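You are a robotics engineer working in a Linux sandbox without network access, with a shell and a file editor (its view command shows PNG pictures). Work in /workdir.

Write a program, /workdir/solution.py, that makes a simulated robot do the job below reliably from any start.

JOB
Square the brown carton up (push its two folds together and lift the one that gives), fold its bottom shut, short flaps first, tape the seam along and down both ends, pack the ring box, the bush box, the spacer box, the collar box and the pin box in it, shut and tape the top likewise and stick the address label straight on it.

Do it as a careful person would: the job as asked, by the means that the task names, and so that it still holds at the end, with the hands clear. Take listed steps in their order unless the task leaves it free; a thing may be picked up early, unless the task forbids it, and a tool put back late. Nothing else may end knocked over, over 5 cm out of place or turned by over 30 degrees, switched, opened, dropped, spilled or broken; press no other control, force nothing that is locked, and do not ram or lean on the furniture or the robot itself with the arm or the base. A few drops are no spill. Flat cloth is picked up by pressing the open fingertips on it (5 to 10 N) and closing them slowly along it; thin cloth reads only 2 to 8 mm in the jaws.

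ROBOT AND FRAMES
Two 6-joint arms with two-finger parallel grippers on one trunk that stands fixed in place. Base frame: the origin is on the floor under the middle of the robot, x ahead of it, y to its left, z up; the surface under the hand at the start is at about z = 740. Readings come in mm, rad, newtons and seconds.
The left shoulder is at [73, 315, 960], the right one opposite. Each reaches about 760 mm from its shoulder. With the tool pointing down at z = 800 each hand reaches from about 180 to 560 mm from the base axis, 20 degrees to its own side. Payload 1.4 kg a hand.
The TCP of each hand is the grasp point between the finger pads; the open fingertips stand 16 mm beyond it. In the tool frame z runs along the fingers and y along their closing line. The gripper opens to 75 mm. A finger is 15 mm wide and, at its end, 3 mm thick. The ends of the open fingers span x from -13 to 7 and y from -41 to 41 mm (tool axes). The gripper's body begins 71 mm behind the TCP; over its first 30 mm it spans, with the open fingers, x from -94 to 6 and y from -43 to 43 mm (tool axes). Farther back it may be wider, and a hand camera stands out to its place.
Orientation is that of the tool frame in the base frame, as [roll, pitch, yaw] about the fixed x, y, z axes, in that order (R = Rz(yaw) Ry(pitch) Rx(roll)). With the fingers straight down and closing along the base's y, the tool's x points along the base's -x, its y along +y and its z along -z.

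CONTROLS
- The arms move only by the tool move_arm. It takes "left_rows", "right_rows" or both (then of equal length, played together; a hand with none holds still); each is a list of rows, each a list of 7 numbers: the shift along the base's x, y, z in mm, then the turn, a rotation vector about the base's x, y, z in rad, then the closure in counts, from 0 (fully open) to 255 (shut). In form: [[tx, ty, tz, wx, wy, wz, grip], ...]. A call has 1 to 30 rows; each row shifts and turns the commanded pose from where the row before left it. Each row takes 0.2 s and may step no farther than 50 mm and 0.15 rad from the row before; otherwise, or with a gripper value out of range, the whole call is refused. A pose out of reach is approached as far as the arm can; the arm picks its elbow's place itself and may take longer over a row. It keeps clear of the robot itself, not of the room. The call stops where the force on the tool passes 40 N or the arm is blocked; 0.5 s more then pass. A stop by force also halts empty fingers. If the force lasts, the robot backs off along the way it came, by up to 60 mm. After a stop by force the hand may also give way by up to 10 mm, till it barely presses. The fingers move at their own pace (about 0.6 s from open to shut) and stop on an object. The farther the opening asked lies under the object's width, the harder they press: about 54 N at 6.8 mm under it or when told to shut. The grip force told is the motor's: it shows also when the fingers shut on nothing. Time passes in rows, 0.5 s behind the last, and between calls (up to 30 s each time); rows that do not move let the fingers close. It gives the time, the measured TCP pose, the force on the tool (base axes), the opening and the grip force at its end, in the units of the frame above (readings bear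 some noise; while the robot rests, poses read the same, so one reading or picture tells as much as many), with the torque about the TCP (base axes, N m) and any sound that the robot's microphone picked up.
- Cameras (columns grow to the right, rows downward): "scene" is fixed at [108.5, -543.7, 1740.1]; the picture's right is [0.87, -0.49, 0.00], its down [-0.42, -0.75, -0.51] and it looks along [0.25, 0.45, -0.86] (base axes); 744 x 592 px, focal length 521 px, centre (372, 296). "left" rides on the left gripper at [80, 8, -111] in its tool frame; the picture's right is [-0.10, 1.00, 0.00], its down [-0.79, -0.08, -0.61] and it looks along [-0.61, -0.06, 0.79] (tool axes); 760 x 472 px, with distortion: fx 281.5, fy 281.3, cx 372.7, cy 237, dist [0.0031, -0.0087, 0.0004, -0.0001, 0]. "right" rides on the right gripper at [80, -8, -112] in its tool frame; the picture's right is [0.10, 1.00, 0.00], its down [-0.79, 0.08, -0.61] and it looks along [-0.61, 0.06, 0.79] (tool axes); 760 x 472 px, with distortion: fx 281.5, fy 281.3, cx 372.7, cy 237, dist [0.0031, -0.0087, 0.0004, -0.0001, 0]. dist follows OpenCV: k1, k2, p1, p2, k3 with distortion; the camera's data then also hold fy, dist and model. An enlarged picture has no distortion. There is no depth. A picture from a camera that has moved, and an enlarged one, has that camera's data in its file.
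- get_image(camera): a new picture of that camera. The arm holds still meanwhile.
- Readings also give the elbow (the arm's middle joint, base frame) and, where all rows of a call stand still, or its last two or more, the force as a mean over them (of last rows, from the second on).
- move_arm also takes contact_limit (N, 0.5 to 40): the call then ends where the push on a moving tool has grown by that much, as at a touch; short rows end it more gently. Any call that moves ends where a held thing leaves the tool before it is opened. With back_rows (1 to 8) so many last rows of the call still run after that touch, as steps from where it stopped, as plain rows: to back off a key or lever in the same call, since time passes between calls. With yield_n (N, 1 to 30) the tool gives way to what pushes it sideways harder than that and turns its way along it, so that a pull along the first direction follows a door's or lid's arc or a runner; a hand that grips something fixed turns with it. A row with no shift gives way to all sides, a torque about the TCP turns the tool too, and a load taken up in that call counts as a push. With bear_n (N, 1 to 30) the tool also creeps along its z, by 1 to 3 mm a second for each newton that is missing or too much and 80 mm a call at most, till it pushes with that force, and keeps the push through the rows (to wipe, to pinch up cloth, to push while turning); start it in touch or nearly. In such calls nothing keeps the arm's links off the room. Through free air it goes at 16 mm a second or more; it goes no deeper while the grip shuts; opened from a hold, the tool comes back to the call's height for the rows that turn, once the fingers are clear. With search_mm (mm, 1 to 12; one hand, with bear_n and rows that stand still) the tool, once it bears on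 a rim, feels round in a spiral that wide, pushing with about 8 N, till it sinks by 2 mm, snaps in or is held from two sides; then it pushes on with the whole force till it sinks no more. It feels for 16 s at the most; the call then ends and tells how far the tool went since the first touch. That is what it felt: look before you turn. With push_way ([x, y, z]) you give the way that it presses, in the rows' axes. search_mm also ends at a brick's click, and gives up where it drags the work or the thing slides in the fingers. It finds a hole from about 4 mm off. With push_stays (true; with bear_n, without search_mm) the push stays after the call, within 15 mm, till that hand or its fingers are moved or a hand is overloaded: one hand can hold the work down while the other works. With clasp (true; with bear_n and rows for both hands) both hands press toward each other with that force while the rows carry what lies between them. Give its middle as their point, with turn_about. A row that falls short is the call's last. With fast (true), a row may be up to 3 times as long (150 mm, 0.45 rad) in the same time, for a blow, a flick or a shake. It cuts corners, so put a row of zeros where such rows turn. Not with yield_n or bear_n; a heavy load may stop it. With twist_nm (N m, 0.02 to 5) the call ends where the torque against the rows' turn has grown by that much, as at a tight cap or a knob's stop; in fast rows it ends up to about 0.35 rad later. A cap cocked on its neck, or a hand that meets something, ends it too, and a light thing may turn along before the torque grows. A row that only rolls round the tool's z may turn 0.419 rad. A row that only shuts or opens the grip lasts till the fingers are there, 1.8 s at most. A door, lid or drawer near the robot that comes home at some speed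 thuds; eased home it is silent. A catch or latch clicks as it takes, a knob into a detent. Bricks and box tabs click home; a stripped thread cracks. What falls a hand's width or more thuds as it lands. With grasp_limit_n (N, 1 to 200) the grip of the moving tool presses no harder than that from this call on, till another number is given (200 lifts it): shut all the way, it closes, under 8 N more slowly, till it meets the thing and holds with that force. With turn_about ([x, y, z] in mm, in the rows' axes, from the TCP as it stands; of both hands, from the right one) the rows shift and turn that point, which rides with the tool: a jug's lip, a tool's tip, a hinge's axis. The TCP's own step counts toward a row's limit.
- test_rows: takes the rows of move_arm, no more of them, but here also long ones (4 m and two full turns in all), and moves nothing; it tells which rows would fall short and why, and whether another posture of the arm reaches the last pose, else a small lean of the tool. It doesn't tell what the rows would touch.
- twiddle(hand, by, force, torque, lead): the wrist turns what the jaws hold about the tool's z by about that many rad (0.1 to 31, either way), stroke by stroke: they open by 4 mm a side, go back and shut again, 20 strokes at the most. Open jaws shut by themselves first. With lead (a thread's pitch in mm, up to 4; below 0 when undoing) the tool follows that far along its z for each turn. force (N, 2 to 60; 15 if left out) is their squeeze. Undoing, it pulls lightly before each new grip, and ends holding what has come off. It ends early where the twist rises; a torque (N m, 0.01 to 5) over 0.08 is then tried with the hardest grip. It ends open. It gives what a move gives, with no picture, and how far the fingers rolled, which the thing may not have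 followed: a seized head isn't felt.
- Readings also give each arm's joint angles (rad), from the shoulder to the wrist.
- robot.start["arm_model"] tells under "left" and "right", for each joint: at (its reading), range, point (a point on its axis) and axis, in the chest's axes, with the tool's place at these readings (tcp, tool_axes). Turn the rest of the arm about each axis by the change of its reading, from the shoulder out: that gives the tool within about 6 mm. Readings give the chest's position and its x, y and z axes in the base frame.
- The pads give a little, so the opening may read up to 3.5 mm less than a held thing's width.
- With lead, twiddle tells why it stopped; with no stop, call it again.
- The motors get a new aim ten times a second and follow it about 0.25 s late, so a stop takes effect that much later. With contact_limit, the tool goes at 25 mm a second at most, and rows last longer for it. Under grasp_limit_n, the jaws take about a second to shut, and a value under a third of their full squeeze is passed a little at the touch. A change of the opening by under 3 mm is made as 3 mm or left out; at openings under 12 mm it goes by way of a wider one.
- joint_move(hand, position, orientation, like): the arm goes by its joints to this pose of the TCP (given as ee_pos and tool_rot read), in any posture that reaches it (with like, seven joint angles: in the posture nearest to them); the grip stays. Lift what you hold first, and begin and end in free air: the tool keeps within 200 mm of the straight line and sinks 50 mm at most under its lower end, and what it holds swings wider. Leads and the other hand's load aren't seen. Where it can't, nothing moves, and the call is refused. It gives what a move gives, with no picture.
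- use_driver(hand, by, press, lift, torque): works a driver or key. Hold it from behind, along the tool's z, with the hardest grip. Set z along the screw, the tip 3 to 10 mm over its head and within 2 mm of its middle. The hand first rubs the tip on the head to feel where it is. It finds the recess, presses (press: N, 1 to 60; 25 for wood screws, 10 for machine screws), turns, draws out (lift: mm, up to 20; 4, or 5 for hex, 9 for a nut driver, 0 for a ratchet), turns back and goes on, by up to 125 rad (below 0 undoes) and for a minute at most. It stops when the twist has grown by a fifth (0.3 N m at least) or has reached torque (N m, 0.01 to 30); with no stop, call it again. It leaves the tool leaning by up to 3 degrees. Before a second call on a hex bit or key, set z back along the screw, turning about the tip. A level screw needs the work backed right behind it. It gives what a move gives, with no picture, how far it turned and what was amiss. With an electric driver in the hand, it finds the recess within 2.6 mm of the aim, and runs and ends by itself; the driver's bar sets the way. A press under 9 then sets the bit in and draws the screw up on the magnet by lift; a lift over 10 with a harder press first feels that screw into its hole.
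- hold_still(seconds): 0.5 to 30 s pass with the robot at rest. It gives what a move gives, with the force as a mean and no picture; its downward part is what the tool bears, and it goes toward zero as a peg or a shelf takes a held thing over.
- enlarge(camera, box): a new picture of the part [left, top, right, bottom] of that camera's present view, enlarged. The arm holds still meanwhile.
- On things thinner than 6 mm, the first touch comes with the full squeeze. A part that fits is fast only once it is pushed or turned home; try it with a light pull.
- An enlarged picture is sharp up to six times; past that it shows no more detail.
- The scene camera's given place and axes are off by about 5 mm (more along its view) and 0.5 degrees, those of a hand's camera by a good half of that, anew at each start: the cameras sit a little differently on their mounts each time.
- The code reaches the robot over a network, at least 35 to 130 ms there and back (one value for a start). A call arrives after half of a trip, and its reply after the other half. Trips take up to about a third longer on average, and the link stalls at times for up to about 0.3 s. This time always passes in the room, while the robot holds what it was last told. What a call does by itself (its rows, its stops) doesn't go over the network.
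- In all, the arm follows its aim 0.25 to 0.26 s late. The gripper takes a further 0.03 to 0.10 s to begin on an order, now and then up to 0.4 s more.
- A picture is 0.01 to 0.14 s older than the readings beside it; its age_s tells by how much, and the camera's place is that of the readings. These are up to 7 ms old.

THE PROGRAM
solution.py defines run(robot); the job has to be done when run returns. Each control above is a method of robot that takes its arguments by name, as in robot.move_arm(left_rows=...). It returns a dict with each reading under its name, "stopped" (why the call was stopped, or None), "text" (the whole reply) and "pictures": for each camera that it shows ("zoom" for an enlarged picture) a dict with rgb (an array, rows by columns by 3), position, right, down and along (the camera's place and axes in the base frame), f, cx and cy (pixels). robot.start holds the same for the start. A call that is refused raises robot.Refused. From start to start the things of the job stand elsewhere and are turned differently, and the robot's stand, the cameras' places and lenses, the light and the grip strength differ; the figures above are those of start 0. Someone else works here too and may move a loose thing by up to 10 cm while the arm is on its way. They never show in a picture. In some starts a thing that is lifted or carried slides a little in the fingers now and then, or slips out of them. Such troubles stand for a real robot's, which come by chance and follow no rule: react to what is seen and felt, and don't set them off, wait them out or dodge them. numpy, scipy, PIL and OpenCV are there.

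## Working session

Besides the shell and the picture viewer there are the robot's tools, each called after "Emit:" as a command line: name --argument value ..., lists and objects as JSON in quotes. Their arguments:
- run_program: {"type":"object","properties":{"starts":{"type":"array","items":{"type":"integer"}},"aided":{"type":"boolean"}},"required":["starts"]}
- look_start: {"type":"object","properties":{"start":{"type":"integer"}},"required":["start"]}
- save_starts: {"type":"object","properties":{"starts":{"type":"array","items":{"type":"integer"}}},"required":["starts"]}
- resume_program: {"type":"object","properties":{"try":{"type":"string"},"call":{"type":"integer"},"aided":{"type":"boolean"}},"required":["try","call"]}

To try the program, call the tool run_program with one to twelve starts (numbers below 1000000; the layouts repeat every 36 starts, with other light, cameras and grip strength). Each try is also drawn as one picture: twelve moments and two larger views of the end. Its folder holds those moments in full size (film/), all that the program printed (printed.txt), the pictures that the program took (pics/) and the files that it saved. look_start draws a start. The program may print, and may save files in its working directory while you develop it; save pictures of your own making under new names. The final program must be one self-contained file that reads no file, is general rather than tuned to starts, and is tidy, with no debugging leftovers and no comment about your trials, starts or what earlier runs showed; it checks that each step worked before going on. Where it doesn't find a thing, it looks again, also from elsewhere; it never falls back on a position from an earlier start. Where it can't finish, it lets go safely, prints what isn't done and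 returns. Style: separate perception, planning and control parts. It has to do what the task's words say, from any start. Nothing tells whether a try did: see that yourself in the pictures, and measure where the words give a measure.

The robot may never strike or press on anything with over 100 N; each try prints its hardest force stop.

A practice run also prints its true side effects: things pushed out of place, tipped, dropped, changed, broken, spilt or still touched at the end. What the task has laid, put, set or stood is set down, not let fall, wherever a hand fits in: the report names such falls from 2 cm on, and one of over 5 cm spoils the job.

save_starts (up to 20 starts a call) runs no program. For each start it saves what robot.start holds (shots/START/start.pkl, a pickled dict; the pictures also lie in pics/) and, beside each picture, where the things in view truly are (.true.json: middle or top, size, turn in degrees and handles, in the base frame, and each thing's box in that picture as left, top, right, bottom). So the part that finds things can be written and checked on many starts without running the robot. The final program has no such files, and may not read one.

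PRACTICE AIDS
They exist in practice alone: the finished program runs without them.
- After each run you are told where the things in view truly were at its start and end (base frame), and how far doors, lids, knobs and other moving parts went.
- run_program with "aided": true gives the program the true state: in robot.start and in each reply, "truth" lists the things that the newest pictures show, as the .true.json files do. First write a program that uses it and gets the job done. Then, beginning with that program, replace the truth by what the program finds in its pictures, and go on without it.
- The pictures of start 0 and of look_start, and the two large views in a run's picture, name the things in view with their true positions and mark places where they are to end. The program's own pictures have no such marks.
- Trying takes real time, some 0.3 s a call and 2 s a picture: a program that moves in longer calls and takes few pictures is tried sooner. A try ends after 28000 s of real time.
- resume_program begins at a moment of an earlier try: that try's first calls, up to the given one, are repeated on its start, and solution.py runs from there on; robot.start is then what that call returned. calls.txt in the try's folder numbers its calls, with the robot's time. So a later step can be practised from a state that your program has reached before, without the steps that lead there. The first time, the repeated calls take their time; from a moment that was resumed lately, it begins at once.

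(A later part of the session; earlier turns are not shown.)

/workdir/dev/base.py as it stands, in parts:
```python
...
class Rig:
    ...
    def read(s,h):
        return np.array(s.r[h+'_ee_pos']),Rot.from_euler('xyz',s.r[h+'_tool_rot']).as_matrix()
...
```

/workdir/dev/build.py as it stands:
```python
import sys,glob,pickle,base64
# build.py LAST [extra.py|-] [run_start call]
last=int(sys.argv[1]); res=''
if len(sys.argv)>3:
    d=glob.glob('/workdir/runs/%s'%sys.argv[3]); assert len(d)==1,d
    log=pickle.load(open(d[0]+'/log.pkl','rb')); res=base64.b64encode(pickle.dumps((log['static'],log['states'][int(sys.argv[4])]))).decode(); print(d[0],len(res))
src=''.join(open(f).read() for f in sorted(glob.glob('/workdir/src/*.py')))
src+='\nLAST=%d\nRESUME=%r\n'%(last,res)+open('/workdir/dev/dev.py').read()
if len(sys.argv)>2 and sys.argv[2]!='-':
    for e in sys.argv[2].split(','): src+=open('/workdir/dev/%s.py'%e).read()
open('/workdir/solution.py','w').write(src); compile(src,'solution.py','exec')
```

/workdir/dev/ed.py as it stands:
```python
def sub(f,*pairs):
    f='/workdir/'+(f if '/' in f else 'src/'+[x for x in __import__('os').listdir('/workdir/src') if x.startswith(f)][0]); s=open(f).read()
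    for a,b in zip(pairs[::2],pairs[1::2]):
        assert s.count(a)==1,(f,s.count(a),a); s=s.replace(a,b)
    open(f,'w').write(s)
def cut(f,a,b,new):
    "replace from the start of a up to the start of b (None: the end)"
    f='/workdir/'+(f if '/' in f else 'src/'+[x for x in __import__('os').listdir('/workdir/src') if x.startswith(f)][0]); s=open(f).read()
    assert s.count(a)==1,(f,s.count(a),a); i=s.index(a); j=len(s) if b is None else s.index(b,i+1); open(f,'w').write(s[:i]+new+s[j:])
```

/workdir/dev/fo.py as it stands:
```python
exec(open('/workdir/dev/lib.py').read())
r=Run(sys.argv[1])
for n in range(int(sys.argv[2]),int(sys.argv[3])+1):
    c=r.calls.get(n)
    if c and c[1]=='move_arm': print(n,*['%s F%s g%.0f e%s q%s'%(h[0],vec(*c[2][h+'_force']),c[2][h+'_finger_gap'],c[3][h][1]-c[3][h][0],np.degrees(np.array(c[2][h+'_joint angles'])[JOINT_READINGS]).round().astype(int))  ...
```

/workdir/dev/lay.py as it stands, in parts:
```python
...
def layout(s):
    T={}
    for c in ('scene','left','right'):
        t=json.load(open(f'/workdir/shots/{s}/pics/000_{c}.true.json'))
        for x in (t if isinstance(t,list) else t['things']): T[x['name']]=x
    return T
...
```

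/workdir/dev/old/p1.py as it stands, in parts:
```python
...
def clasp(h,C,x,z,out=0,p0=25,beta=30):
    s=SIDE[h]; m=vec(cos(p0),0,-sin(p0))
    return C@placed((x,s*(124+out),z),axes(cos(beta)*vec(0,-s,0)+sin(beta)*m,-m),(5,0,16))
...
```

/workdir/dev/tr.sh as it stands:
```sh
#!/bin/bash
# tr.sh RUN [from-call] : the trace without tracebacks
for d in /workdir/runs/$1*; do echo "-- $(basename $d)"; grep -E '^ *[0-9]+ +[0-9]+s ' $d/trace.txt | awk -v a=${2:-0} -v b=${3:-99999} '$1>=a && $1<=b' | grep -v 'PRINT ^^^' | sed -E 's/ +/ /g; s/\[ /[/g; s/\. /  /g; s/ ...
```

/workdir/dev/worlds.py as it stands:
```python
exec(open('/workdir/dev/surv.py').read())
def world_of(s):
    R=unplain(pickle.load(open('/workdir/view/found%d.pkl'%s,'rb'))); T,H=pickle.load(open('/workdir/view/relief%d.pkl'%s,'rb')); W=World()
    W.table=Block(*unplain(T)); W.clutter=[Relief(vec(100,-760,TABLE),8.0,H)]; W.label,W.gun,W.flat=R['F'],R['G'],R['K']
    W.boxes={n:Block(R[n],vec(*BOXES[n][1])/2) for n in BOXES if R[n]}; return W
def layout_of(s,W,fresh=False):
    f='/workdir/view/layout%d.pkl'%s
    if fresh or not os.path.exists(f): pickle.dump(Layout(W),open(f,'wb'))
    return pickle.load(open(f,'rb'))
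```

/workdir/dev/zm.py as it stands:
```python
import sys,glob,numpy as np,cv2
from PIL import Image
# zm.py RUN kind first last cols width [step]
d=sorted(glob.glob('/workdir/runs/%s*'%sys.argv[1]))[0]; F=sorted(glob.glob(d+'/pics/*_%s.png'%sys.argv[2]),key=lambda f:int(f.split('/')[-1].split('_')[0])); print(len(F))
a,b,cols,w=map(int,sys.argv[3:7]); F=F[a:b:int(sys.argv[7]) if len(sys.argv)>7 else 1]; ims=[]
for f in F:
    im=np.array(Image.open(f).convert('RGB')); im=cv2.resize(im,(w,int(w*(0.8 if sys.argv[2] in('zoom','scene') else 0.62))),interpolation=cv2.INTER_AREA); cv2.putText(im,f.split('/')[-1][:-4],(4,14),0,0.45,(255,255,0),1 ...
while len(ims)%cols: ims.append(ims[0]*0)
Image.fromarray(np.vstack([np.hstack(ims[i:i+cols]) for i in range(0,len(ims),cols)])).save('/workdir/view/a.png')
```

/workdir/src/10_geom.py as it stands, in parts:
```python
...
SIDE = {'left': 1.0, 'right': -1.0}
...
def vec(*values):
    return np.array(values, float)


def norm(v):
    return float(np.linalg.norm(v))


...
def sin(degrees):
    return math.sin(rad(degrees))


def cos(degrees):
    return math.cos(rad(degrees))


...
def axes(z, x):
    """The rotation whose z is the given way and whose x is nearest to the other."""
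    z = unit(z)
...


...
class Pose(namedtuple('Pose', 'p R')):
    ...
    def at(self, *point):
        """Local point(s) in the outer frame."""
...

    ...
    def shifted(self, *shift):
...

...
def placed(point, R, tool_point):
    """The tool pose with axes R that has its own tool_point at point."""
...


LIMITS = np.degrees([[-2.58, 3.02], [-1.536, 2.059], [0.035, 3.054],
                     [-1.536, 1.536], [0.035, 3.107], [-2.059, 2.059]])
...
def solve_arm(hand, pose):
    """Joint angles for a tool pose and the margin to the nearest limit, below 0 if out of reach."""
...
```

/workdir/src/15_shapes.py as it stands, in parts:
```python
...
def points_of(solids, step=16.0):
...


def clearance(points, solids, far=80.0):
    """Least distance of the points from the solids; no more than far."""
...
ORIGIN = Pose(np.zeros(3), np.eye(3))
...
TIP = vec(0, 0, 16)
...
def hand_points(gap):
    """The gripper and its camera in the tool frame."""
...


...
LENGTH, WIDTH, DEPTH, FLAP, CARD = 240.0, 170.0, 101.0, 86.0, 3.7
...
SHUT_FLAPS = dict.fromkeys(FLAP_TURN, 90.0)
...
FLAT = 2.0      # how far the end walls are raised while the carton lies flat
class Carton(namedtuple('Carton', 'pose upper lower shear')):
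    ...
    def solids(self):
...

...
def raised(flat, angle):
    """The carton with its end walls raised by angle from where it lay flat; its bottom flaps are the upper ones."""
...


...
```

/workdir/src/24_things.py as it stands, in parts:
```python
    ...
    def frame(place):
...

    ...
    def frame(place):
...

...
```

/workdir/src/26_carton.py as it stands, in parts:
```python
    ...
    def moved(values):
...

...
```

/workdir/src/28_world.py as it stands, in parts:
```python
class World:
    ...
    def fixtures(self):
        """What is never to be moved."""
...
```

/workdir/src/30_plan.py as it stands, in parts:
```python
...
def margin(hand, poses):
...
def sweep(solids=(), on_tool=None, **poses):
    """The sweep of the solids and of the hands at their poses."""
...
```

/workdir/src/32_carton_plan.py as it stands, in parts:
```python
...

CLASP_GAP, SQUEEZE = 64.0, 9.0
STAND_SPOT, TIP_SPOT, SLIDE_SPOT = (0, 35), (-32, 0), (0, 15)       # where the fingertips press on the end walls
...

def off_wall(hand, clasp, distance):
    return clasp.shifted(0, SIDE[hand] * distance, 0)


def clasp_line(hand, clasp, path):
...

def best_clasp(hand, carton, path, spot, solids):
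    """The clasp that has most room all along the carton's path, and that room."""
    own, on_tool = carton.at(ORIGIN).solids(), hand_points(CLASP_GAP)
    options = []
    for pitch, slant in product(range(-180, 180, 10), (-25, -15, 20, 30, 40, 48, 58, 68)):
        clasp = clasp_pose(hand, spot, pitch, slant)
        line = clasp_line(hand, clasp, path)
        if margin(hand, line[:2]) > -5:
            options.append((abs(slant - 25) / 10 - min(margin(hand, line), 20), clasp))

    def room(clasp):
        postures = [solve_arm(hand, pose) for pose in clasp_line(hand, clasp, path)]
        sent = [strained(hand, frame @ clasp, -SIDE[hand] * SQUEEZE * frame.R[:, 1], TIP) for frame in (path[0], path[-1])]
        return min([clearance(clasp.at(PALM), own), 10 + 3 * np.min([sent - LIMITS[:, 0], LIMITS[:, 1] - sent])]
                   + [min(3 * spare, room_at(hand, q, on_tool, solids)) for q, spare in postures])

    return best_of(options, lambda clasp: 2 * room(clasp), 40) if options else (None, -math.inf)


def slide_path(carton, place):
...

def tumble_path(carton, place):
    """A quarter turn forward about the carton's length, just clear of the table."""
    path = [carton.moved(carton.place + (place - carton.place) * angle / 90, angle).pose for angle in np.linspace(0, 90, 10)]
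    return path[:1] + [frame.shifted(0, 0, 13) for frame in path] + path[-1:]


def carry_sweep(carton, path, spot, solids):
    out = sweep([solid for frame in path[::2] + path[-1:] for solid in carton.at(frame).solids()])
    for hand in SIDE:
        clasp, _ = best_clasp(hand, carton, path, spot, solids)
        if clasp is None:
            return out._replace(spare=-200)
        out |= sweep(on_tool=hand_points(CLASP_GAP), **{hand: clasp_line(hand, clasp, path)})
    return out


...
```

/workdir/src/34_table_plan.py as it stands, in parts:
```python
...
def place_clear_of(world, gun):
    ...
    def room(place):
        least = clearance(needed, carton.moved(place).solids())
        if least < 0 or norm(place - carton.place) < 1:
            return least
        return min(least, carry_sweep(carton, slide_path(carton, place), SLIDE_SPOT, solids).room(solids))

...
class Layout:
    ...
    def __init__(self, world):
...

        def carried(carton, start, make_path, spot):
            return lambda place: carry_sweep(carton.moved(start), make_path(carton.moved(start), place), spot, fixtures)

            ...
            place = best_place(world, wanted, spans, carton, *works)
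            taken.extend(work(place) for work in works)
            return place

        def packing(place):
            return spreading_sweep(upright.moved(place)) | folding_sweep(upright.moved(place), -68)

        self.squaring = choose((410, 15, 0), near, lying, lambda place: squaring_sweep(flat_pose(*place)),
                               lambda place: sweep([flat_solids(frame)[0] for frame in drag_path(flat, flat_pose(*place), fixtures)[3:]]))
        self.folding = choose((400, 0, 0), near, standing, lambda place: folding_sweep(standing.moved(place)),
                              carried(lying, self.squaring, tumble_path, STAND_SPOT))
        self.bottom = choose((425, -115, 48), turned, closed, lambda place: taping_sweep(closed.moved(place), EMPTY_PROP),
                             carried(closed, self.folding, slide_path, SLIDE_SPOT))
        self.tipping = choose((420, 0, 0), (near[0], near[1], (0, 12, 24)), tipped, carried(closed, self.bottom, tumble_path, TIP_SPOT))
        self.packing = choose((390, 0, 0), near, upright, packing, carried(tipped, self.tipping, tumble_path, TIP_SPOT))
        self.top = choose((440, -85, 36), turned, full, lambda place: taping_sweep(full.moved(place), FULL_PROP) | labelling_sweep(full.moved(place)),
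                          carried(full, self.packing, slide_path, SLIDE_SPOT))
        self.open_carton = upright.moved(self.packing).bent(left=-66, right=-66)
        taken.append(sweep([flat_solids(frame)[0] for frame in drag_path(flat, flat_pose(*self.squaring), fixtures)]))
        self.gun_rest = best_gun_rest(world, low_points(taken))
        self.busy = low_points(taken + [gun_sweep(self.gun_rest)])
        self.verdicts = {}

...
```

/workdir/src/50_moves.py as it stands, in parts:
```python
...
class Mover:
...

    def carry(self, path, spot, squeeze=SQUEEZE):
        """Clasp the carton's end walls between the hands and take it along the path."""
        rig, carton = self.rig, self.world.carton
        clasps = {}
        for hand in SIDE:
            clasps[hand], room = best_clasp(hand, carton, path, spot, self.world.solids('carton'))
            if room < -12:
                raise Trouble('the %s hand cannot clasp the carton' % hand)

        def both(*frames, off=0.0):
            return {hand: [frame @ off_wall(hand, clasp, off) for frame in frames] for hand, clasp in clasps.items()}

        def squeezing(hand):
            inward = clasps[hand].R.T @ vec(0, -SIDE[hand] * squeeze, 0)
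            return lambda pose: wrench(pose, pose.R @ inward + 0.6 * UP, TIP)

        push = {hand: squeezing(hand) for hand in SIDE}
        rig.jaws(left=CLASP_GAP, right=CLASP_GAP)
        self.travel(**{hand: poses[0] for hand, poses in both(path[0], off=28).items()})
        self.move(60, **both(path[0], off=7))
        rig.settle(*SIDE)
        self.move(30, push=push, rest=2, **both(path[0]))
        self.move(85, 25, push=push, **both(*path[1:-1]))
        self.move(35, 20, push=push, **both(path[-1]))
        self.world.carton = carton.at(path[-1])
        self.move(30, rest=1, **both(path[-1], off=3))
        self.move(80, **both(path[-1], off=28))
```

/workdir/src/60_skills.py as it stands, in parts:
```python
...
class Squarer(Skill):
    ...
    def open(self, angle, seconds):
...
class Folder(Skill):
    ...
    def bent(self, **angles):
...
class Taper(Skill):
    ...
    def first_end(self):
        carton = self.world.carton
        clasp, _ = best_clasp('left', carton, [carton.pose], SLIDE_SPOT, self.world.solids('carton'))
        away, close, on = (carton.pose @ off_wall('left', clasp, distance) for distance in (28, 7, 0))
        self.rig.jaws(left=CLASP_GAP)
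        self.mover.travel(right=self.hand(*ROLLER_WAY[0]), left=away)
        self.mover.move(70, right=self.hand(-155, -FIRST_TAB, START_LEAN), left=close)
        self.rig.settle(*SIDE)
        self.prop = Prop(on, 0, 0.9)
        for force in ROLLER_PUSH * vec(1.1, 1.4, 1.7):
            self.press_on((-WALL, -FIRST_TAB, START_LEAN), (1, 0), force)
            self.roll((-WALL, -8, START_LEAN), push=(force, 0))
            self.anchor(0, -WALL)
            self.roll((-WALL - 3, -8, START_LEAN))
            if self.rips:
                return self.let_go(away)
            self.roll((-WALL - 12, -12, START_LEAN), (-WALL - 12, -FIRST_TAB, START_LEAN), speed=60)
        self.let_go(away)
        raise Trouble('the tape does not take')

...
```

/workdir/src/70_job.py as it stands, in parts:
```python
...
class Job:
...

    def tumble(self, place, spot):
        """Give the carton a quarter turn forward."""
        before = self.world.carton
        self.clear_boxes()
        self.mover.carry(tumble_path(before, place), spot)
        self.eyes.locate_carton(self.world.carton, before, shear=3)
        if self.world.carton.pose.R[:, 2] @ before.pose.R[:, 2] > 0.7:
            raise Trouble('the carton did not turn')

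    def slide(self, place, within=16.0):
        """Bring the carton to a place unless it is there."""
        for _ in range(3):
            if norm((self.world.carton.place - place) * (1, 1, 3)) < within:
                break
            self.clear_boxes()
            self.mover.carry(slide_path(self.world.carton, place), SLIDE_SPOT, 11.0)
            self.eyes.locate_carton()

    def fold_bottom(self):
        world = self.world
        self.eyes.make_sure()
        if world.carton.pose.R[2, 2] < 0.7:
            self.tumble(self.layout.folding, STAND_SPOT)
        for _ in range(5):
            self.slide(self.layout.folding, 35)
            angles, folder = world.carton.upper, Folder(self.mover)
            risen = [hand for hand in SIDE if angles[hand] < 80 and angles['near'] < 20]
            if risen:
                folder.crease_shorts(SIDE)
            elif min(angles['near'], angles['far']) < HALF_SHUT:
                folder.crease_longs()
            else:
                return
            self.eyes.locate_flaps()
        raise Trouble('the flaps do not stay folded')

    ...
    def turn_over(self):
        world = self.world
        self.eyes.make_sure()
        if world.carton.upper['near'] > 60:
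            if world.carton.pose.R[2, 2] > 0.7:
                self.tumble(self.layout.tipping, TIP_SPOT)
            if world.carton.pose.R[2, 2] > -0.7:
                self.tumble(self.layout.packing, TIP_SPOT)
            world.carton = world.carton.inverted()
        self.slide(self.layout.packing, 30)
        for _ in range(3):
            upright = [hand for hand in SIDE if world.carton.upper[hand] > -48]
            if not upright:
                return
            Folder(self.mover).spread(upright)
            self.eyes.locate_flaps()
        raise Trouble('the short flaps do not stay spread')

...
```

```bash
cd /workdir && python3 dev/zm.py 081 zoom 3 15 4 380; dev/tr.sh 081_start1 | cut -c1-200; python3 dev/fo.py 081 385 415
```

```text
19
-- 081_start1
 377 0s > carry (-32, 0)
 380 705s # l[3.2 116.9 -1.4] r[1.4 -127.1 0.3] bb=90 fb=90 lb=92 ft=0 lt=1 rt=0 lw=89 rw=89 L [-125.7 200.3 -42.1] R [-252.2 -144.3 -101.6]
 382 707s # l[3.2 116.9 -1.4] r[1.4 -127.1 0.3] bb=90 fb=90 lb=92 ft=0 lt=1 rt=0 lw=89 rw=89 L [-88.1 191.4 -15.5] R [-191.5 -142 -35 ]
 384 708s # l[3.2 116.9 -1.4] r[1.4 -127.1 0.3] bb=90 fb=90 lb=92 ft=0 lt=1 rt=0 lw=89 rw=89 L [-64.2 180.6 0.6] R [-133.5 -161.7 19.8]
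 386 710s # l[3.2 116.9 -1.4] r[1.4 -127.1 0.3] bb=90 fb=90 lb=92 ft=0 lt=1 rt=0 lw=89 rw=89 L [-55 169.6 1.4] R [-90.6 -198.3 51 ]
 388 712s # l[3.2 116.9 -1.4] r[1.4 -127.1 0.3] bb=90 fb=90 lb=92 ft=0 lt=1 rt=0 lw=89 rw=89 L [-68.2 162.1 -15.1] R [-52.5 -205.3 29.3]
 390 713s # l[3.2 116.9 -1.4] r[1.4 -127.1 0.3] bb=90 fb=90 lb=92 ft=0 lt=1 rt=0 lw=89 rw=89 L [-31 154.2 -43.3] R [-24.8 -157.2 -42.1]
 392 714s # l[3.2 116.9 -1.4] r[1.4 -127.1 0.3] bb=90 fb=90 lb=92 ft=0 lt=1 rt=0 lw=89 rw=89 L [-33 133.5 -42.7] R [-29.4 -135.2 -41 ]
 394 716s # l[3.2 116.9 -1.4] r[1.4 -127.1 0.3] bb=90 fb=90 lb=92 ft=0 lt=1 rt=0 lw=89 rw=89 L [-32.2 133.7 -42 ] R [-29 -134.7 -41.1]
 396 717s # l[3.2 116.9 -1.4] r[1.4 -127.1 0.3] bb=90 fb=90 lb=92 ft=0 lt=1 rt=0 lw=89 rw=89 L [-32.2 133.7 -42 ] R [-27.8 -133.3 -43.8]
 398 719s # l[0.2 118.9 6.6] r[2.4 -125.1 -2.7] bb=90 fb=90 lb=92 ft=0 lt=1 rt=0 lw=89 rw=89 L [-33.9 124.8 -43.8] R [-26.8 -124.7 -48.3]
 400 720s # l[0.2 118.9 6.6] r[2.4 -125.1 -2.7] bb=90 fb=90 lb=92 ft=0 lt=1 rt=0 lw=89 rw=89 L [-34.1 124.2 -43.5] R [-27.6 -124.7 -48.1]
 402 721s # l[-19.8 119 4.4] r[-21.6 -124 -6 ] fb=90 lb=92 rb=92 ft=0 lt=1 rt=0 lw=89 rw=89 L [-61.3 124 -36.3] R [-55.2 -122.9 -42.9]
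 404 722s # l[-9.8 118 0.5] r[-10.6 -126 -3.9] fb=90 lb=91 rb=92 ft=0 lt=1 rt=0 lw=89 rw=89 L [-58.8 122.1 -36.1] R [-54.1 -124.4 -38.6]
 406 724s # l[-10.7 117 -6.5] r[-11.5 -127 -10.9] fb=90 lb=91 rb=92 ft=0 lt=1 rt=0 lw=89 rw=89 L [-35.1 121.1 -42.1] R [-46.1 -125.2 -36.2]
 408 726s # l[-10.6 119 -12.5] r[-11.5 -124.9 -14.9] bb=90 fb=90 lb=91 rb=92 lt=1 rt=0 lw=89 rw=89 L [-5.2 122.3 -46.1] R [-32.1 -123.1 -39 ]
 410 727s # l[-10.5 119.1 -20.5] r[-11.4 -123.9 -20.9] bb=90 fb=90 lb=91 rb=91 lt=1 rt=0 lw=89 rw=89 L [24.9 121.9 -56.9] R [-11.7 -122.9 -50.9]
 412 728s # l[3.6 121.1 -32.4] r[2.6 -123 -21.7] bb=90 fb=90 lb=91 rb=91 lt=1 rt=0 lw=89 rw=89 L [38.4 122.8 -60.5] R [14.3 -123.6 -56.2]
 414 730s # l[-11.2 124.3 -34.8] r[-21.8 -118.7 -36 ] bb=90 fb=90 lb=91 rb=91 lt=1 rt=0 lw=89 rw=89 L [-31.5 129.5 -45.5] R [-30 -127.8 -44 ]
 416 731s # l[-11.2 124.3 -34.8] r[-21.8 -118.7 -36 ] bb=90 fb=90 lb=91 rb=91 lt=1 rt=0 lw=89 rw=89 L [-33.6 153.2 -46.8] R [-33.8 -155.1 -42.8]
 421 741s carton [429.4 3.1 2.4] z 830 up -0.01 shear 0.3 l=90 r=90 n=90 f=90 fit 0.95 moved [19.4 3.1 2.6] | fb=90 lb=91 rb=91 ft=0 lt=1 rt=0 lw=89 rw=89 0.2s
 421 741s PRINT Traceback (most recent call last):
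385 l F[ 0.1 -0.4  3.5] g64 e[47.2 15.3 26.4] q[ -3  25 122 -23  44  36] r F[0.5 0.2 3. ] g64 e[ 94.2 -40.7  62.4] q[  0  19 117 -19  62  31]
387 l F[-0.1 -0.5  4. ] g64 e[29.5  7.8 37.2] q[ -4  28 135 -53  43  70] r F[ 1.4 -0.6  2.7] g64 e[ 71.6 -48.6  22.3] q[ -5  29 131 -50  53  64]
389 l F[0.4 1.8 4.3] g64 e[ 0.4 -0.4  0.7] q[ -3  35 144 -70  47  89] r F[ 0.3 -2.3  3.6] g64 e[ 1.5 -2.4 -5.3] q[ -1  37 145 -74  46  89]
391 l F[0.7 2.3 4.2] g64 e[ 1.  -0.1  2.5] q[  1  36 145 -73  51  92] r F[ 0.7 -1.1  4. ] g64 e[ 2.5 -1.4 -1.1] q[  3  38 145 -77  50  92]
393 l F[ 0.2 -0.1  5.1] g64 e[ 1.6 -0.1  1.7] q[  1  36 145 -73  51  92] r F[ 2.2 -0.7 -4.2] g64 e[ 2.5 -0.9 -1.5] q[  3  38 145 -77  50  92]
395 l F[0.3 1.7 4.3] g64 e[ 1.6 -0.1  1.7] q[  1  36 145 -73  51  92] r F[ 3.2 -0.6 -5.7] g64 e[-0.1  0.5 -2.5] q[  3  38 145 -77  50  92]
397 l F[-0.5 11.7  4.7] g64 e[-0.1 -1.8  3.3] q[  3  36 145 -74  52  92] r F[ -0.5 -12.1  -2.2] g64 e[-4.4  1.8 -3.4] q[  5  38 145 -77  50  92]
399 l F[-0.6 11.1  3.7] g64 e[ 0.2 -2.4  3.5] q[  3  36 145 -74  52  92] r F[ -0.5 -11.1  -2.3] g64 e[-4.3  1.8 -2.6] q[  5  38 145 -77  50  92]
401 l F[-1.5  5.4 -5.2] g64 e[10.   1.3 84.6] q[  3  23 139 -45  51  93] r F[-1.4 -5.2 -5.7] g64 e[ 3.7  7.5 77.8] q[  4  25 141 -49  49  93]
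403 l F[-6.6  6.7  1.4] g64 e[13.  -0.5 85.2] q[  3  21 127 -10  50  94] r F[-6.1 -5.8  0.8] g64 e[10.6  6.  79.6] q[  4  22 128 -15  48  94]
405 l F[-7.7  5.6  0.9] g64 e[10.8 -1.4 63.6] q[  3  29 112  18  49  94] r F[-6.6 -5.6  2.7] g64 e[16.5  4.9 73.2] q[  3  28 112  14  45  94]
407 l F[-7.4  5.3  1.7] g64 e[10.3 -0.  34.2] q[ 2 41 96 41 48 94] r F[-7.  -8.2  6.2] g64 e[17.5  6.3 59. ] q[ 2 40 96 39 40 93]
409 l F[-8.9  7.5  1.8] g64 e[ 2.5 -0.4  3.5] q[ 2 54 83 59 48 93] r F[-9.5 -7.   8.7] g64 e[ 8.6  6.1 37.5] q[ 1 52 84 59 37 92]
411 l F[-1.1 10.2  2.2] g64 e[-0.9  0.5  3.1] q[ 2 56 83 58 48 93] r F[  1.5 -12.6   8.1] g64 e[ 3.5  6.2 25.3] q[ 2 54 83 58 40 92]
413 l F[-2.4 -0.8  2.5] g64 e[ 0.7 -0.1  1.8] q[ 2 56 83 58 49 93] r F[1.4 0.8 2.3] g64 e[-0.7  1.8  0.2] q[ 2 56 84 56 46 92]
415 l F[-7.9 -2.2  3.1] g64 e[ 2.7 -1.4  3. ] q[-1 56 81 61 50 89] r F[-8.8  3.3  3.1] g64 e[ 2.8 -0.4 -0.9] q[-2 56 83 58 47 89]
```

View /workdir/view/a.png

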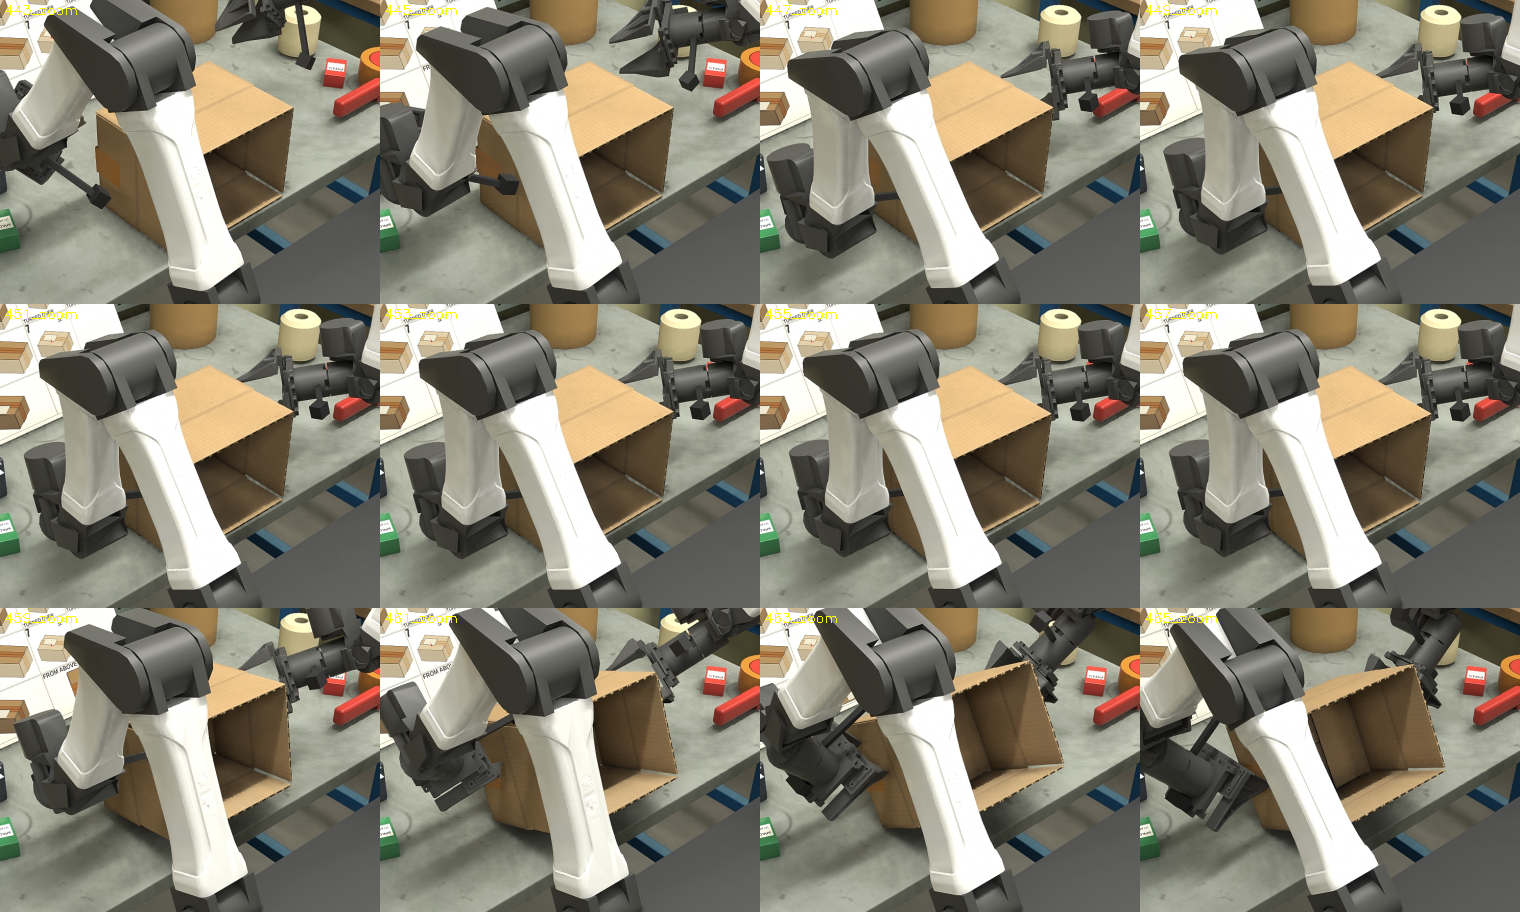

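```bash
cd /workdir && cat dev/t27.py; sed -n 150,215p src/15_shapes.py; cat src/30_plan.py | sed -n 1,143p
```

```text
exec(open('/workdir/dev/worlds.py').read())
rooms=[]
_bp=best_place
def best_place(world,wanted,spans,carton,*works):
    p=_bp(world,wanted,spans,carton,*works); F=world.fixtures(); rooms.append('%s%s'%(p.astype(int).tolist(),[round(w(p).room(F)) for w in works])); return p
for s in map(int,sys.argv[1:]):
    W=world_of(s); W.carton=raised(W.flat,FLAT); t=time.time(); rooms.clear()
    try: L=Layout(W); print(s,*[r.replace(' ','') for r in rooms],L.gun_rest.p[:2].astype(int),'%.0fs'%(time.time()-t),flush=True)
    except Trouble as e: print(s,*rooms,e)
FLAP_TURN = {'far': 0, 'left': 90, 'near': 180, 'right': 270}
SHUT_FLAPS = dict.fromkeys(FLAP_TURN, 90.0)
STRAIGHT_FLAPS = dict.fromkeys(FLAP_TURN, 0.0)
FLAT = 2.0      # how far the end walls are raised while the carton lies flat


class Carton(namedtuple('Carton', 'pose upper lower shear')):
    """The opened carton. Its frame lies amid the walls: x across, y along, z toward the upper flaps.

    A flap's angle is 0 in line with its wall and 90 when shut; shear is how far the walls are from square."""

    def panels(self):
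        """Walls and flaps by name."""
        out = {}
        for name, turn in FLAP_TURN.items():
            if name in ENDS:
                wall, half = Pose(rot_z(turn) @ vec(LENGTH / 2 + 0.8, 0, 0), rot_z(turn + self.shear)), WIDTH / 2
            else:
                wall, half = Pose(rot_z(turn + self.shear) @ vec(WIDTH / 2 + 0.8, 0, 0), rot_z(turn)), LENGTH / 2
            wall = self.pose @ wall
            out[name] = block(wall, (-CARD / 2, -half - 1, -DEPTH / 2), (CARD / 2, half + 1, DEPTH / 2))
            hinge = DEPTH / 2 - (CARD if name in ENDS else 0)
            for end, way, angles in (('upper', 1, self.upper), ('lower', -1, self.lower)):
                flap = wall @ Pose(vec(0, 0, way * hinge), rot_y(-way * angles[name]))
                out[end + ' ' + name] = block(flap, (-CARD / 2, 2 - half, 0), (CARD / 2, half - 2, way * FLAP))
        return out

    def solids(self):
        return list(self.panels().values())

    def at(self, pose):
        return self._replace(pose=pose)

    def bent(self, **angles):
        return self._replace(upper={**self.upper, **angles})

    def rested(self):
        """The same carton with its lowest point on the table."""
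        low = min(panel.pose.p[2] - np.abs(panel.pose.R[2]) @ panel.half for panel in self.solids())
        return self.at(self.pose.shifted(0, 0, TABLE - low))

    @property
    def place(self):
        """Where it stands: x, y and the yaw of its length from the base's y."""
        return vec(*self.pose.p[:2], deg(math.atan2(-self.pose.R[0, 1], self.pose.R[1, 1])))

    def moved(self, place, tilt=0.0):
        """The same carton at another place, tipped forward about its length by tilt."""
        turn = rot_z(place[2]) @ rot_y(tilt) @ rot_z(-self.place[2])
        return self.at(Pose(vec(*place[:2], TABLE), turn @ self.pose.R)).rested()

    def inverted(self):
        """The same carton, described with its lower flaps as the upper ones."""
        upper, lower = ({**angles, 'near': angles['far'], 'far': angles['near']} for angles in (self.lower, self.upper))
        return Carton(self.pose @ Pose(np.zeros(3), rot_y(180)), upper, lower, -self.shear)

    @property
    def rim(self):
        """The frame at the hinges of the upper short flaps."""
        return Pose(self.pose.at(0, 0, DEPTH / 2 - CARD), self.pose.R)

    @property
    def seam(self):
        """The frame on the shut upper flaps, x along the seam toward the left."""
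        return Pose(self.pose.at(0, 0, DEPTH / 2 + CARD / 2), self.pose.R @ rot_z(90))



# =============================================================================
# Planning: free space and ways through it
# =============================================================================

Body = namedtuple('Body', 'hand q gap carried')        # carried: solids in the tool frame


def body_points(body):
    return np.vstack([hand_points(body.gap)] + [solid.points(20.0) for solid in body.carried])


def body_solids(body):
    tool = tool_pose(body.hand, body.q)
    return arm_solids(body.hand, body.q, body.gap) + [solid._replace(pose=tool @ solid.pose) for solid in body.carried]


def room_at(hand, q, on_tool, solids):
    """How far the arm is from the solids and the table, and its hand from the shoulders."""
    points = arm_points(hand, q, on_tool)
    return min(clearance(points, solids), points[:, 2].min() - TABLE, clearance(points[:len(on_tool)], SHOULDERS))


def margin(hand, poses):
    return min(solve_arm(hand, pose)[1] for pose in poses)


def joint_span(q0, q1):
    """Roughly how far any part of the arm moves between two postures (mm)."""
    return float(np.abs(q1 - q0) @ vec(8, 7, 6, 4, 3.5, 2.5))


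def joint_line(q0, q1, step=30.0):
    count = int(joint_span(q0, q1) / step) + 1
    return [q0 + (q1 - q0) * (i + 1) / count for i in range(count)]


def plan_way(body, goal, solids, wanted=28.0):
    """Postures from the body's to the goal posture that keep clear of the solids, or None."""
    hand, start, on_tool = body.hand, body.q, body_points(body)
    ends = [(q, room_at(hand, q, on_tool, solids) - 2) for q in (start, goal)]

    def free(q):
        needed = min([wanted] + [room + 0.08 * joint_span(q, end) for end, room in ends])
        return room_at(hand, q, on_tool, solids) >= needed

    def passable(q0, q1):
        line = joint_line(q0, q1)
        return all(free(q) for q in line[2::5] + [q for i, q in enumerate(line) if i % 5 != 2])

    if passable(start, goal):
        return [goal]
    dice = np.random.default_rng(0)
    trees = [[(start, [start])], [(goal, [goal])]]
    for attempt in range(900):
        grown, other = trees[attempt % 2], trees[1 - attempt % 2]
        spread = 0.4 + attempt / 150
        q = start + (goal - start) * dice.uniform(-0.1, 1.1) if attempt % 4 < 2 else grown[dice.integers(len(grown))][0]
        q = q + spread * (dice.normal(size=6) * vec(12, 14, 16, 18, 10, 10) - vec(0, 10, 0, 0, 0, 0))
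        q = np.clip(q, np.maximum(LIMITS[:, 0] + 8, vec(-80, -25, 35, -90, 0, -120)), LIMITS[:, 1] - 8)
        near, trail = min(grown, key=lambda node: joint_span(node[0], q))
        if not free(q) or not passable(near, q):
            continue
        grown.append((q, trail + [q]))
        for end, rest in sorted(other, key=lambda node: joint_span(node[0], q))[:2]:
            if passable(q, end):
                way = trail + [q] + rest[::-1]
                return shortened(way[::-1] if attempt % 2 else way, passable)[1:]
    return None


def shortened(way, passable):
    """The way with its corners cut wherever that is passable."""
    for _ in range(2):
        way = [q for a, b in zip(way, way[1:]) for q in (a, (a + b) / 2)] + way[-1:]
        out, i = way[:1], 0
        while i < len(way) - 1:
            i = next(j for j in range(len(way) - 1, i, -1) if j == i + 1 or passable(way[i], way[j]))
            out.append(way[i])
        way = out[::-1]
    return way


class Sweep(namedtuple('Sweep', 'spare points')):
    """The space that a step takes, and the least room (mm) that the robot itself leaves for it."""

    def __or__(self, other):
        return Sweep(min(self.spare, other.spare), np.vstack([self.points, other.points]))

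    def room(self, solids):
        return min(self.spare, clearance(self.points, solids))


def sweep(solids=(), on_tool=None, **poses):
    """The sweep of the solids and of the hands at their poses."""
    on_tool = hand_points(20) if on_tool is None else on_tool
    room, points = math.inf, [solid.points(22.0) for solid in solids]
    for hand, line in poses.items():
        for pose in line:
            q, spare = solve_arm(hand, pose)
            room = min(room, 2.5 * spare, clearance(pose.at(on_tool), SHOULDERS))
            points.append(arm_points(hand, q, on_tool))
    return Sweep(room, np.vstack(points))


def best_of(options, judge, enough):
    """The option (cost, choice) for which judge(choice), up to enough, is most above the cost; and that judgement."""
    best = (-math.inf, None, -math.inf)
    for cost, choice in sorted(options, key=lambda option: option[0]):
        if enough - cost <= best[0]:
            break
        worth = judge(choice)
        best = max(best, (min(worth, enough) - cost, choice, worth), key=lambda option: option[0])
    return best[1:]


Lens = namedtuple('Lens', 'mount f')


def lookout(body, camera, points, facing, solids, distance, shunned=()):
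    """A tool pose, quick to get to, from which the hand's camera sees the points; it keeps from the shunned eyes."""
    middle, options = points.mean(axis=0), []
    for azimuth, elevation, scale in product(range(0, 360, 20), (30, 42, 54, 66, 80), (0.8, 1.0, 1.25)):
        way = rot_z(azimuth) @ vec(cos(elevation), 0, sin(elevation))
        eye, seen = middle + scale * distance * way, None
        for roll in range(0, 360, 30):
            pose = Pose(eye, axes(-way, UP) @ rot_z(roll) @ rot_x(-22))
            q, spare = solve_arm(body.hand, pose @ camera.mount.inverse())
            if spare > 6:
                if seen is None:
                    sight = (eye - points) / np.linalg.norm(eye - points, axis=1, keepdims=True)
                    seen = ramp((sight * facing).sum(axis=1), 0.1, 0.55) * ~hidden(eye, points, solids)
                local = pose.local(points)
                column, row = (camera.f * local[:, :2] / np.maximum(local[:, 2:], 1)).T
                shown = (np.abs(column) < 350) & (row > -225) & (row < np.clip(np.abs(column) - 150, -55, 80))
                cost = joint_span(body.q, q) / 45 + 8 * scale + sum(max(0, 40 - norm(eye - other) / 5) for other in shunned)
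                options.append((cost - 100 * (seen * shown).mean(), q))
    on_tool = body_points(body)
    q, room = best_of(options, lambda q: 5 * room_at(body.hand, q, on_tool, solids), 200)
    if room < 50:
        raise Trouble('the %s hand finds no place to look from' % body.hand)
    return tool_pose(body.hand, q)
```

```bash
cd /workdir && cat > /tmp/e.py <<'EOF'
exec(open('/workdir/dev/ed.py').read())
cut('32','CLASP_GAP, SQUEEZE','def off_wall','''CLASP_GAP, SQUEEZE = 64.0, 11.0


def clasp_pose(hand, spot, pitch, slant):
    """Both fingertips on an end wall, as near to spot as they fit, in the carton's frame.

    The fingers slant toward the way that pitch names; with a slant above 0 their flat side faces the wall."""
    side, along = SIDE[hand], vec(cos(pitch), 0, -sin(pitch))
    fingers = cos(slant) * vec(0, -side, 0) + sin(slant) * along
    bounds = vec(WIDTH - 18, 0, DEPTH - 16) / 2 - np.abs(along[::-1]) * (CLASP_GAP + 2) / 2
    point = np.clip(spot, -bounds, bounds) + vec(0, side * (LENGTH / 2 + 3), 0)
    return placed(point, axes(fingers, -along), (5 if slant > 0 else -8, 0, 16))


def clasp_spot(path):
    """Where to press on the end walls: for a turn, well above the middle as it will stand, so that its weight helps."""
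    up = path[-1].R[2]
    return up * (15 if path[0].R[2] @ up > 0.7 else 42)


''')
sub('32','def best_clasp(hand, carton, path, spot, solids):','def best_clasp(hand, carton, path, solids):',
'''    own, on_tool = carton.at(ORIGIN).solids(), hand_points(CLASP_GAP)
    options = []
''','''    own, on_tool, spot = carton.at(ORIGIN).solids(), hand_points(CLASP_GAP), clasp_spot(path)
    options = []
''',
'options.append((abs(slant - 25) / 10 - min(margin(hand, line), 20), clasp))',
'options.append((abs(slant - 25) / 10 + norm((clasp.at(TIP) - spot)[::2]) / 2 - min(margin(hand, line), 20), clasp))',
'def carry_sweep(carton, path, spot, solids):','def carry_sweep(carton, path, solids):',
'best_clasp(hand, carton, path, spot, solids)\n        if clasp','best_clasp(hand, carton, path, solids)\n        if clasp')
cut('32','def tumble_path','def carry_sweep','''def tumble_path(carton, place):
    """A quarter turn forward about the carton's length, high enough to clear the table should it lag behind the hands."""
    path = [carton.moved(carton.place + (place - carton.place) * angle / 90, angle).pose for angle in np.linspace(0, 90, 10)]
    heights = np.maximum.accumulate([frame.p[2] for frame in path]) + 16
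    return path[:1] + [frame.shifted(0, 0, z - frame.p[2]) for frame, z in zip(path, heights)] + [path[-1].shifted(0, 0, 16), path[-1]]


''')
sub('34','slide_path(carton, place), SLIDE_SPOT, solids)','slide_path(carton, place), solids)',
'def carried(carton, start, make_path, spot):','def carried(carton, start, make_path):','place), spot, fixtures)','place), fixtures)',
'tumble_path, STAND_SPOT)','tumble_path)','self.folding, slide_path, SLIDE_SPOT)','self.folding, slide_path)','self.bottom, tumble_path, TIP_SPOT)','self.bottom, tumble_path)',
'self.tipping, tumble_path, TIP_SPOT)','self.tipping, tumble_path)','self.packing, slide_path, SLIDE_SPOT)','self.packing, slide_path)')
sub('50','def carry(self, path, spot, squeeze=SQUEEZE):','def carry(self, path):','path, spot, self.world','path, self.world','-SIDE[hand] * squeeze','-SIDE[hand] * SQUEEZE')
sub('60',"[carton.pose], SLIDE_SPOT, self","[carton.pose], self")
sub('70','def tumble(self, place, spot):','def tumble(self, place):','tumble_path(before, place), spot)','tumble_path(before, place))',', place), SLIDE_SPOT, 11.0)',', place))',
'self.layout.folding, STAND_SPOT)','self.layout.folding)','self.layout.tipping, TIP_SPOT)','self.layout.tipping)','self.layout.packing, TIP_SPOT)','self.layout.packing)')
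EOF
python3 /tmp/e.py; grep -n "_SPOT\b" src/*.py; (python3 dev/t27.py 0 1 2 8 9 > /tmp/a.txt &  python3 dev/t27.py 13 16 23 5 > /tmp/b.txt; wait); cat /tmp/a.txt /tmp/b.txt
```

```text
0 [390,-35,0][20,80] [400,0,0][53,12] [465,-65,48][18,21] [400,0,0][22] [390,-25,0][20,15] [440,-85,36][23,44] [ 310 -400] 39s
1 [450,-35,0][21,80] [420,0,0][22,21] [485,-115,48][28,26] [440,0,0][12] [410,0,0][32,33] [460,-85,36][28,52] [ 410 -420] 19s
2 [410,-10,0][23,49] [400,0,0][53,22] [465,-140,42][21,38] [420,0,0][19] [390,0,0][20,29] [440,-85,30][21,40] [ 370 -460] 23s
8 [390,-35,0][20,43] [400,0,0][53,12] [445,-165,36][16,21] [380,0,0][10] [390,-50,0][20,11] [440,-135,30][19,19] [ 330 -360] 95s
9 [390,-60,0][23,49] [380,-25,0][63,20] [425,-165,36][14,45] [380,25,0][15] [390,0,0][20,11] [440,-135,30][21,28] [ 310 -420] 78s
13 [410,-35,0][20,61] [400,0,0][53,21] [425,-165,36][14,28] [400,0,0][4] [390,-25,0][20,16] [420,-110,30][18,31] [ 250 -340] 67s
16 [350,-60,0][24,43] [340,-25,0][29,17] [425,-165,36][14,38] [380,25,0][15] [390,0,0][20,7] [440,-85,30][20,30] [ 270 -420] 76s
23 [330,-60,0][25,49] [340,-25,0][29,11] [445,-115,36][16,26] [400,-25,0][22] [390,0,0][20,11] [440,-85,30][21,28] [ 270 -440] 54s
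5 [410,-35,0][21,80] [400,0,0][53,21] [465,-140,42][21,44] [420,0,0][13] [390,0,0][20,36] [440,-85,36][23,44] [ 330 -360] 29s
```

```bash
cd /workdir && cat > dev/t30.py <<'EOF'
exec(open('/workdir/dev/worlds.py').read())
lying=raised(ORIGIN,90); standing=lying.moved(lying.place,90); closed=standing.bent(**SHUT_FLAPS); tipped=closed.moved(closed.place,90)
def show(s,name,c,a,b):
    W=world_of(s); W.carton=raised(W.flat,FLAT); F=W.fixtures(); c=c.moved(a); path=tumble_path(c,vec(*b)); out=[]
    for hand in SIDE:
        cl,room=best_clasp(hand,c,path,F); line=clasp_line(hand,cl,path); Q=np.array([solve_arm(hand,p)[0] for p in line]); sw=sweep(on_tool=hand_points(64),**{hand:line})
        out.append('%s tip%s r%.0f sp%.0f cl%.0f lim%s'%(hand[0],cl.at(TIP)[::2].round(),room/2,sw.spare,clearance(sw.points,F),np.minimum(Q-LIMITS[:,0],LIMITS[:,1]-Q).min(0).round().astype(int)))
    print(s,name,*out,'carton %.0f'%clearance(points_of([x for f in path for x in c.at(f).solids()],20.),F))
show(1,'tip',closed,(485,-115,48),(440,0,0))
show(13,'tip',closed,(425,-165,36),(400,0,0))
show(8,'tip',closed,(445,-165,36),(380,0,0))
show(8,'up',lying,(390,-35,0),(400,0,0))
show(23,'up',lying,(330,-60,0),(340,-25,0))
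show(16,'right',tipped,(380,25,0),(390,0,0))
show(8,'right',tipped,(380,0,0),(390,-50,0))
show(1,'right',tipped,(454,4,0),(410,0,0))
EOF
python3 dev/t30.py
```

```text
1 tip l tip[-35.  -2.] r20 sp17 cl29 lim[101  71  26   7  22  28] r tip[-40.  -0.] r14 sp12 cl55 lim[133  56  66   5   8  18] carton 80
13 tip l tip[-35.  -2.] r20 sp29 cl20 lim[96 77 23 11 22 28] r tip[-40.  -1.] r4 sp8 cl4 lim[122  60  70   3  15  21] carton 61
8 tip l tip[-35.  -2.] r21 sp29 cl21 lim[100  76  24  11  22  28] r tip[-40.  -1.] r10 sp14 cl10 lim[123  57  63   6  15  21] carton 20
8 up l tip[-2. 22.] r13 sp12 cl42 lim[143  70  24   5  28  22] r tip[-2. 22.] r13 sp22 cl57 lim[133  74  25   9  17  29] carton 64
23 up l tip[-3. 14.] r11 sp11 cl40 lim[146  75  16   5  25  10] r tip[-2. 23.] r20 sp17 cl26 lim[123  80   7   7  20  32] carton 4
16 right l tip[  2. -23.] r7 sp12 cl7 lim[138  68   9   5  38  25] r tip[  5. -16.] r16 sp13 cl56 lim[148  60  12   5  21  28] carton 51
8 right l tip[  2. -19.] r17 sp18 cl21 lim[145  61  13   7  40  16] r tip[  2. -23.] r11 sp11 cl11 lim[137  63  14   4  33  27] carton 51
1 right l tip[  2. -23.] r21 sp33 cl62 lim[143  63  31  13  34  27] r tip[  2. -23.] r21 sp33 cl64 lim[144  63  31  13  35  26] carton 80
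```

```bash
cd /workdir && python3 dev/build.py 14 m0 080_start1 377
```

```text
/workdir/runs/080_start1 105236
```

Emit:
resume_program --try "080_start1" --call 377 --aided true

```text
start 1: the program ran to its end; ended at 1148 s after 251 calls; force stops 0; side effects: none; picture: runs/082_start1/film.png
truly, at the start (base frame, mm): brown carton middle [441.0, 65.0, 742.0], turned -90.0 degrees; ring box middle [463.0, 315.0, 760.0], turned 2.0 degrees; brown carton inside top [397.0, 65.0, 828.0], turned -90.0 degrees; bush box middle [372.0, 427.0, 757.0], turned 162.0 degrees; spacer box middle [546.0, 300.0, 755.0], turned 70.0 degrees; collar box middle [467.0, 410.0, 756.0], turned 5.0 degrees; pin box middle [531.0, -488.0, 754.0], turned 36.0 degrees; address label middle [664.0, 286.0, 815.0], turned -88.0 degrees; brown carton back bottom flap middle [347.0, -105.0, 752.0], turned to 0.0 degrees (shut 90.0, open 0.0); brown carton front bottom flap middle [347.0, 65.0, 742.0], turned to 0.0 degrees (shut 90.0, open 0.0); brown carton right bottom flap middle [350.0, -140.0, 745.0], turned to -0.0 degrees (shut 90.0, open 0.0); brown carton left bottom flap middle [352.0, 100.0, 749.0], turned to 0.0 degrees (shut 90.0, open 0.0); brown carton back wall middle [440.0, -105.0, 752.0], turned to 178.0 degrees (shut 90.0, open 0.0); brown carton left wall middle [441.0, 100.0, 749.0], turned to 2.0 degrees (shut 90.0, open 0.0); brown carton back top flap middle [534.0, -106.0, 752.0], turned to 0.0 degrees (shut 90.0, open 0.0); brown carton front top flap middle [535.0, 64.0, 742.0], turned to 0.0 degrees (shut 90.0, open 0.0)
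truly, at the end (base frame, mm): brown carton middle [541.0, -38.0, 792.0], turned -57.0 degrees; address label middle [664.0, 286.0, 815.0], turned -88.0 degrees; red tape gun middle [476.0, -539.0, 769.0], turned -86.0 degrees; brown carton left top flap middle [427.0, -19.0, 841.0], turned to 87.8 degrees (shut 90.0, open 0.0); twine spool middle [660.0, -520.0, 785.0], turned -90.0 degrees; brown carton left wall middle [403.0, 17.0, 792.0], turned to 89.1 degrees (shut 90.0, open 0.0); brown carton front top flap middle [515.0, -55.0, 873.0], turned to 45.8 degrees (shut 90.0, open 0.0); brown carton back top flap middle [424.0, -116.0, 870.0], turned to 51.1 degrees (shut 90.0, open 0.0); brown carton left bottom flap middle [427.0, -19.0, 745.0], turned to 89.7 degrees (shut 90.0, open 0.0); brown carton back wall middle [396.0, -134.0, 792.0], turned to 90.9 degrees (shut 90.0, open 0.0); brown carton right top flap middle [510.0, -152.0, 839.0], turned to 90.7 degrees (shut 90.0, open 0.0); brown carton right wall middle [534.0, -189.0, 792.0], turned to 89.1 degrees (shut 90.0, open 0.0); brown carton right bottom flap middle [510.0, -152.0, 745.0], turned to 89.7 degrees (shut 90.0, open 0.0); oiled paper roll middle [890.0, -400.0, 865.0], turned -90.0 degrees; label feeder middle [690.0, 286.0, 777.0], turned -88.0 degrees
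truly, parts that move: brown carton back bottom flap turns from 90 (shut) to 0 (open) degrees: 0 at the start, 0 to 90.4 on the way, 90 at the end; brown carton front bottom flap turns from 90 (shut) to 0 (open) degrees: 0 at the start, 0 to 90.3 on the way, 90 at the end; brown carton right bottom flap turns from 90 (shut) to 0 (open) degrees: -0 at the start, -0 to 91.1 on the way, 89.7 at the end; brown carton left bottom flap turns from 90 (shut) to 0 (open) degrees: 0 at the start, 0 to 91.7 on the way, 89.7 at the end; brown carton back wall turns from 90 (shut) to 0 (open) degrees: 178 at the start, 90.9 to 178 on the way, 90.9 at the end; brown carton left wall turns from 90 (shut) to 0 (open) degrees: 2 at the start, 2 to 89.1 on the way, 89.1 at the end; brown carton back top flap turns from 90 (shut) to 0 (open) degrees: 0 at the start, 0 to 90.3 on the way, 51.1 at the end; brown carton front top flap turns from 90 (shut) to 0 (open) degrees: 0 at the start, -1.1 to 90.3 on the way, 45.8 at the end
tape the top: stopped in row 5 (right hand): the held thing left the tool; the commanded pose is now the measured one
line 2146, in recover
    self.rig.home(hand)
    ~~~~~~~~~~~~~^^^^^^
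  File "solution.py", line 2051, in home
    self.call('joint_move', hand=hand, position=[float(v) for v in sent.p],
    ~~~~~~~~~^^^^^^^^^^^^^^^^^^^^^^^^^^^^^^^^^^^^^^^^^^^^^^^^^^^^^^^^^^^^^^
              orientation=[float(v) for v in Rotation.from_matrix(sent.R).as_euler('xyz')],
              ^^^^^^^^^^^^^^^^^^^^^^^^^^^^^^^^^^^^^^^^^^^^^^^^^^^^^^^^^^^^^^^^^^^^^^^^^^^^^
              like=[float(v) for v in np.radians(np.insert(q, 2, 0.0))])
              ^^^^^^^^^^^^^^^^^^^^^^^^^^^^^^^^^^^^^^^^^^^^^^^^^^^^^^^^^^
  File "solution.py", line 3090, in g
    if after: after(s,r,*a,**k)
              ~~~~~^^^^^^^^^^^^
  File "solution.py", line 3102, in called
    if D.t-D.t0>CAP or D.troubles>MAXT: raise RuntimeError('dev cap')
                                        ^^^^^^^^^^^^^^^^^^^^^^^^^^^^^
RuntimeError: dev cap
```

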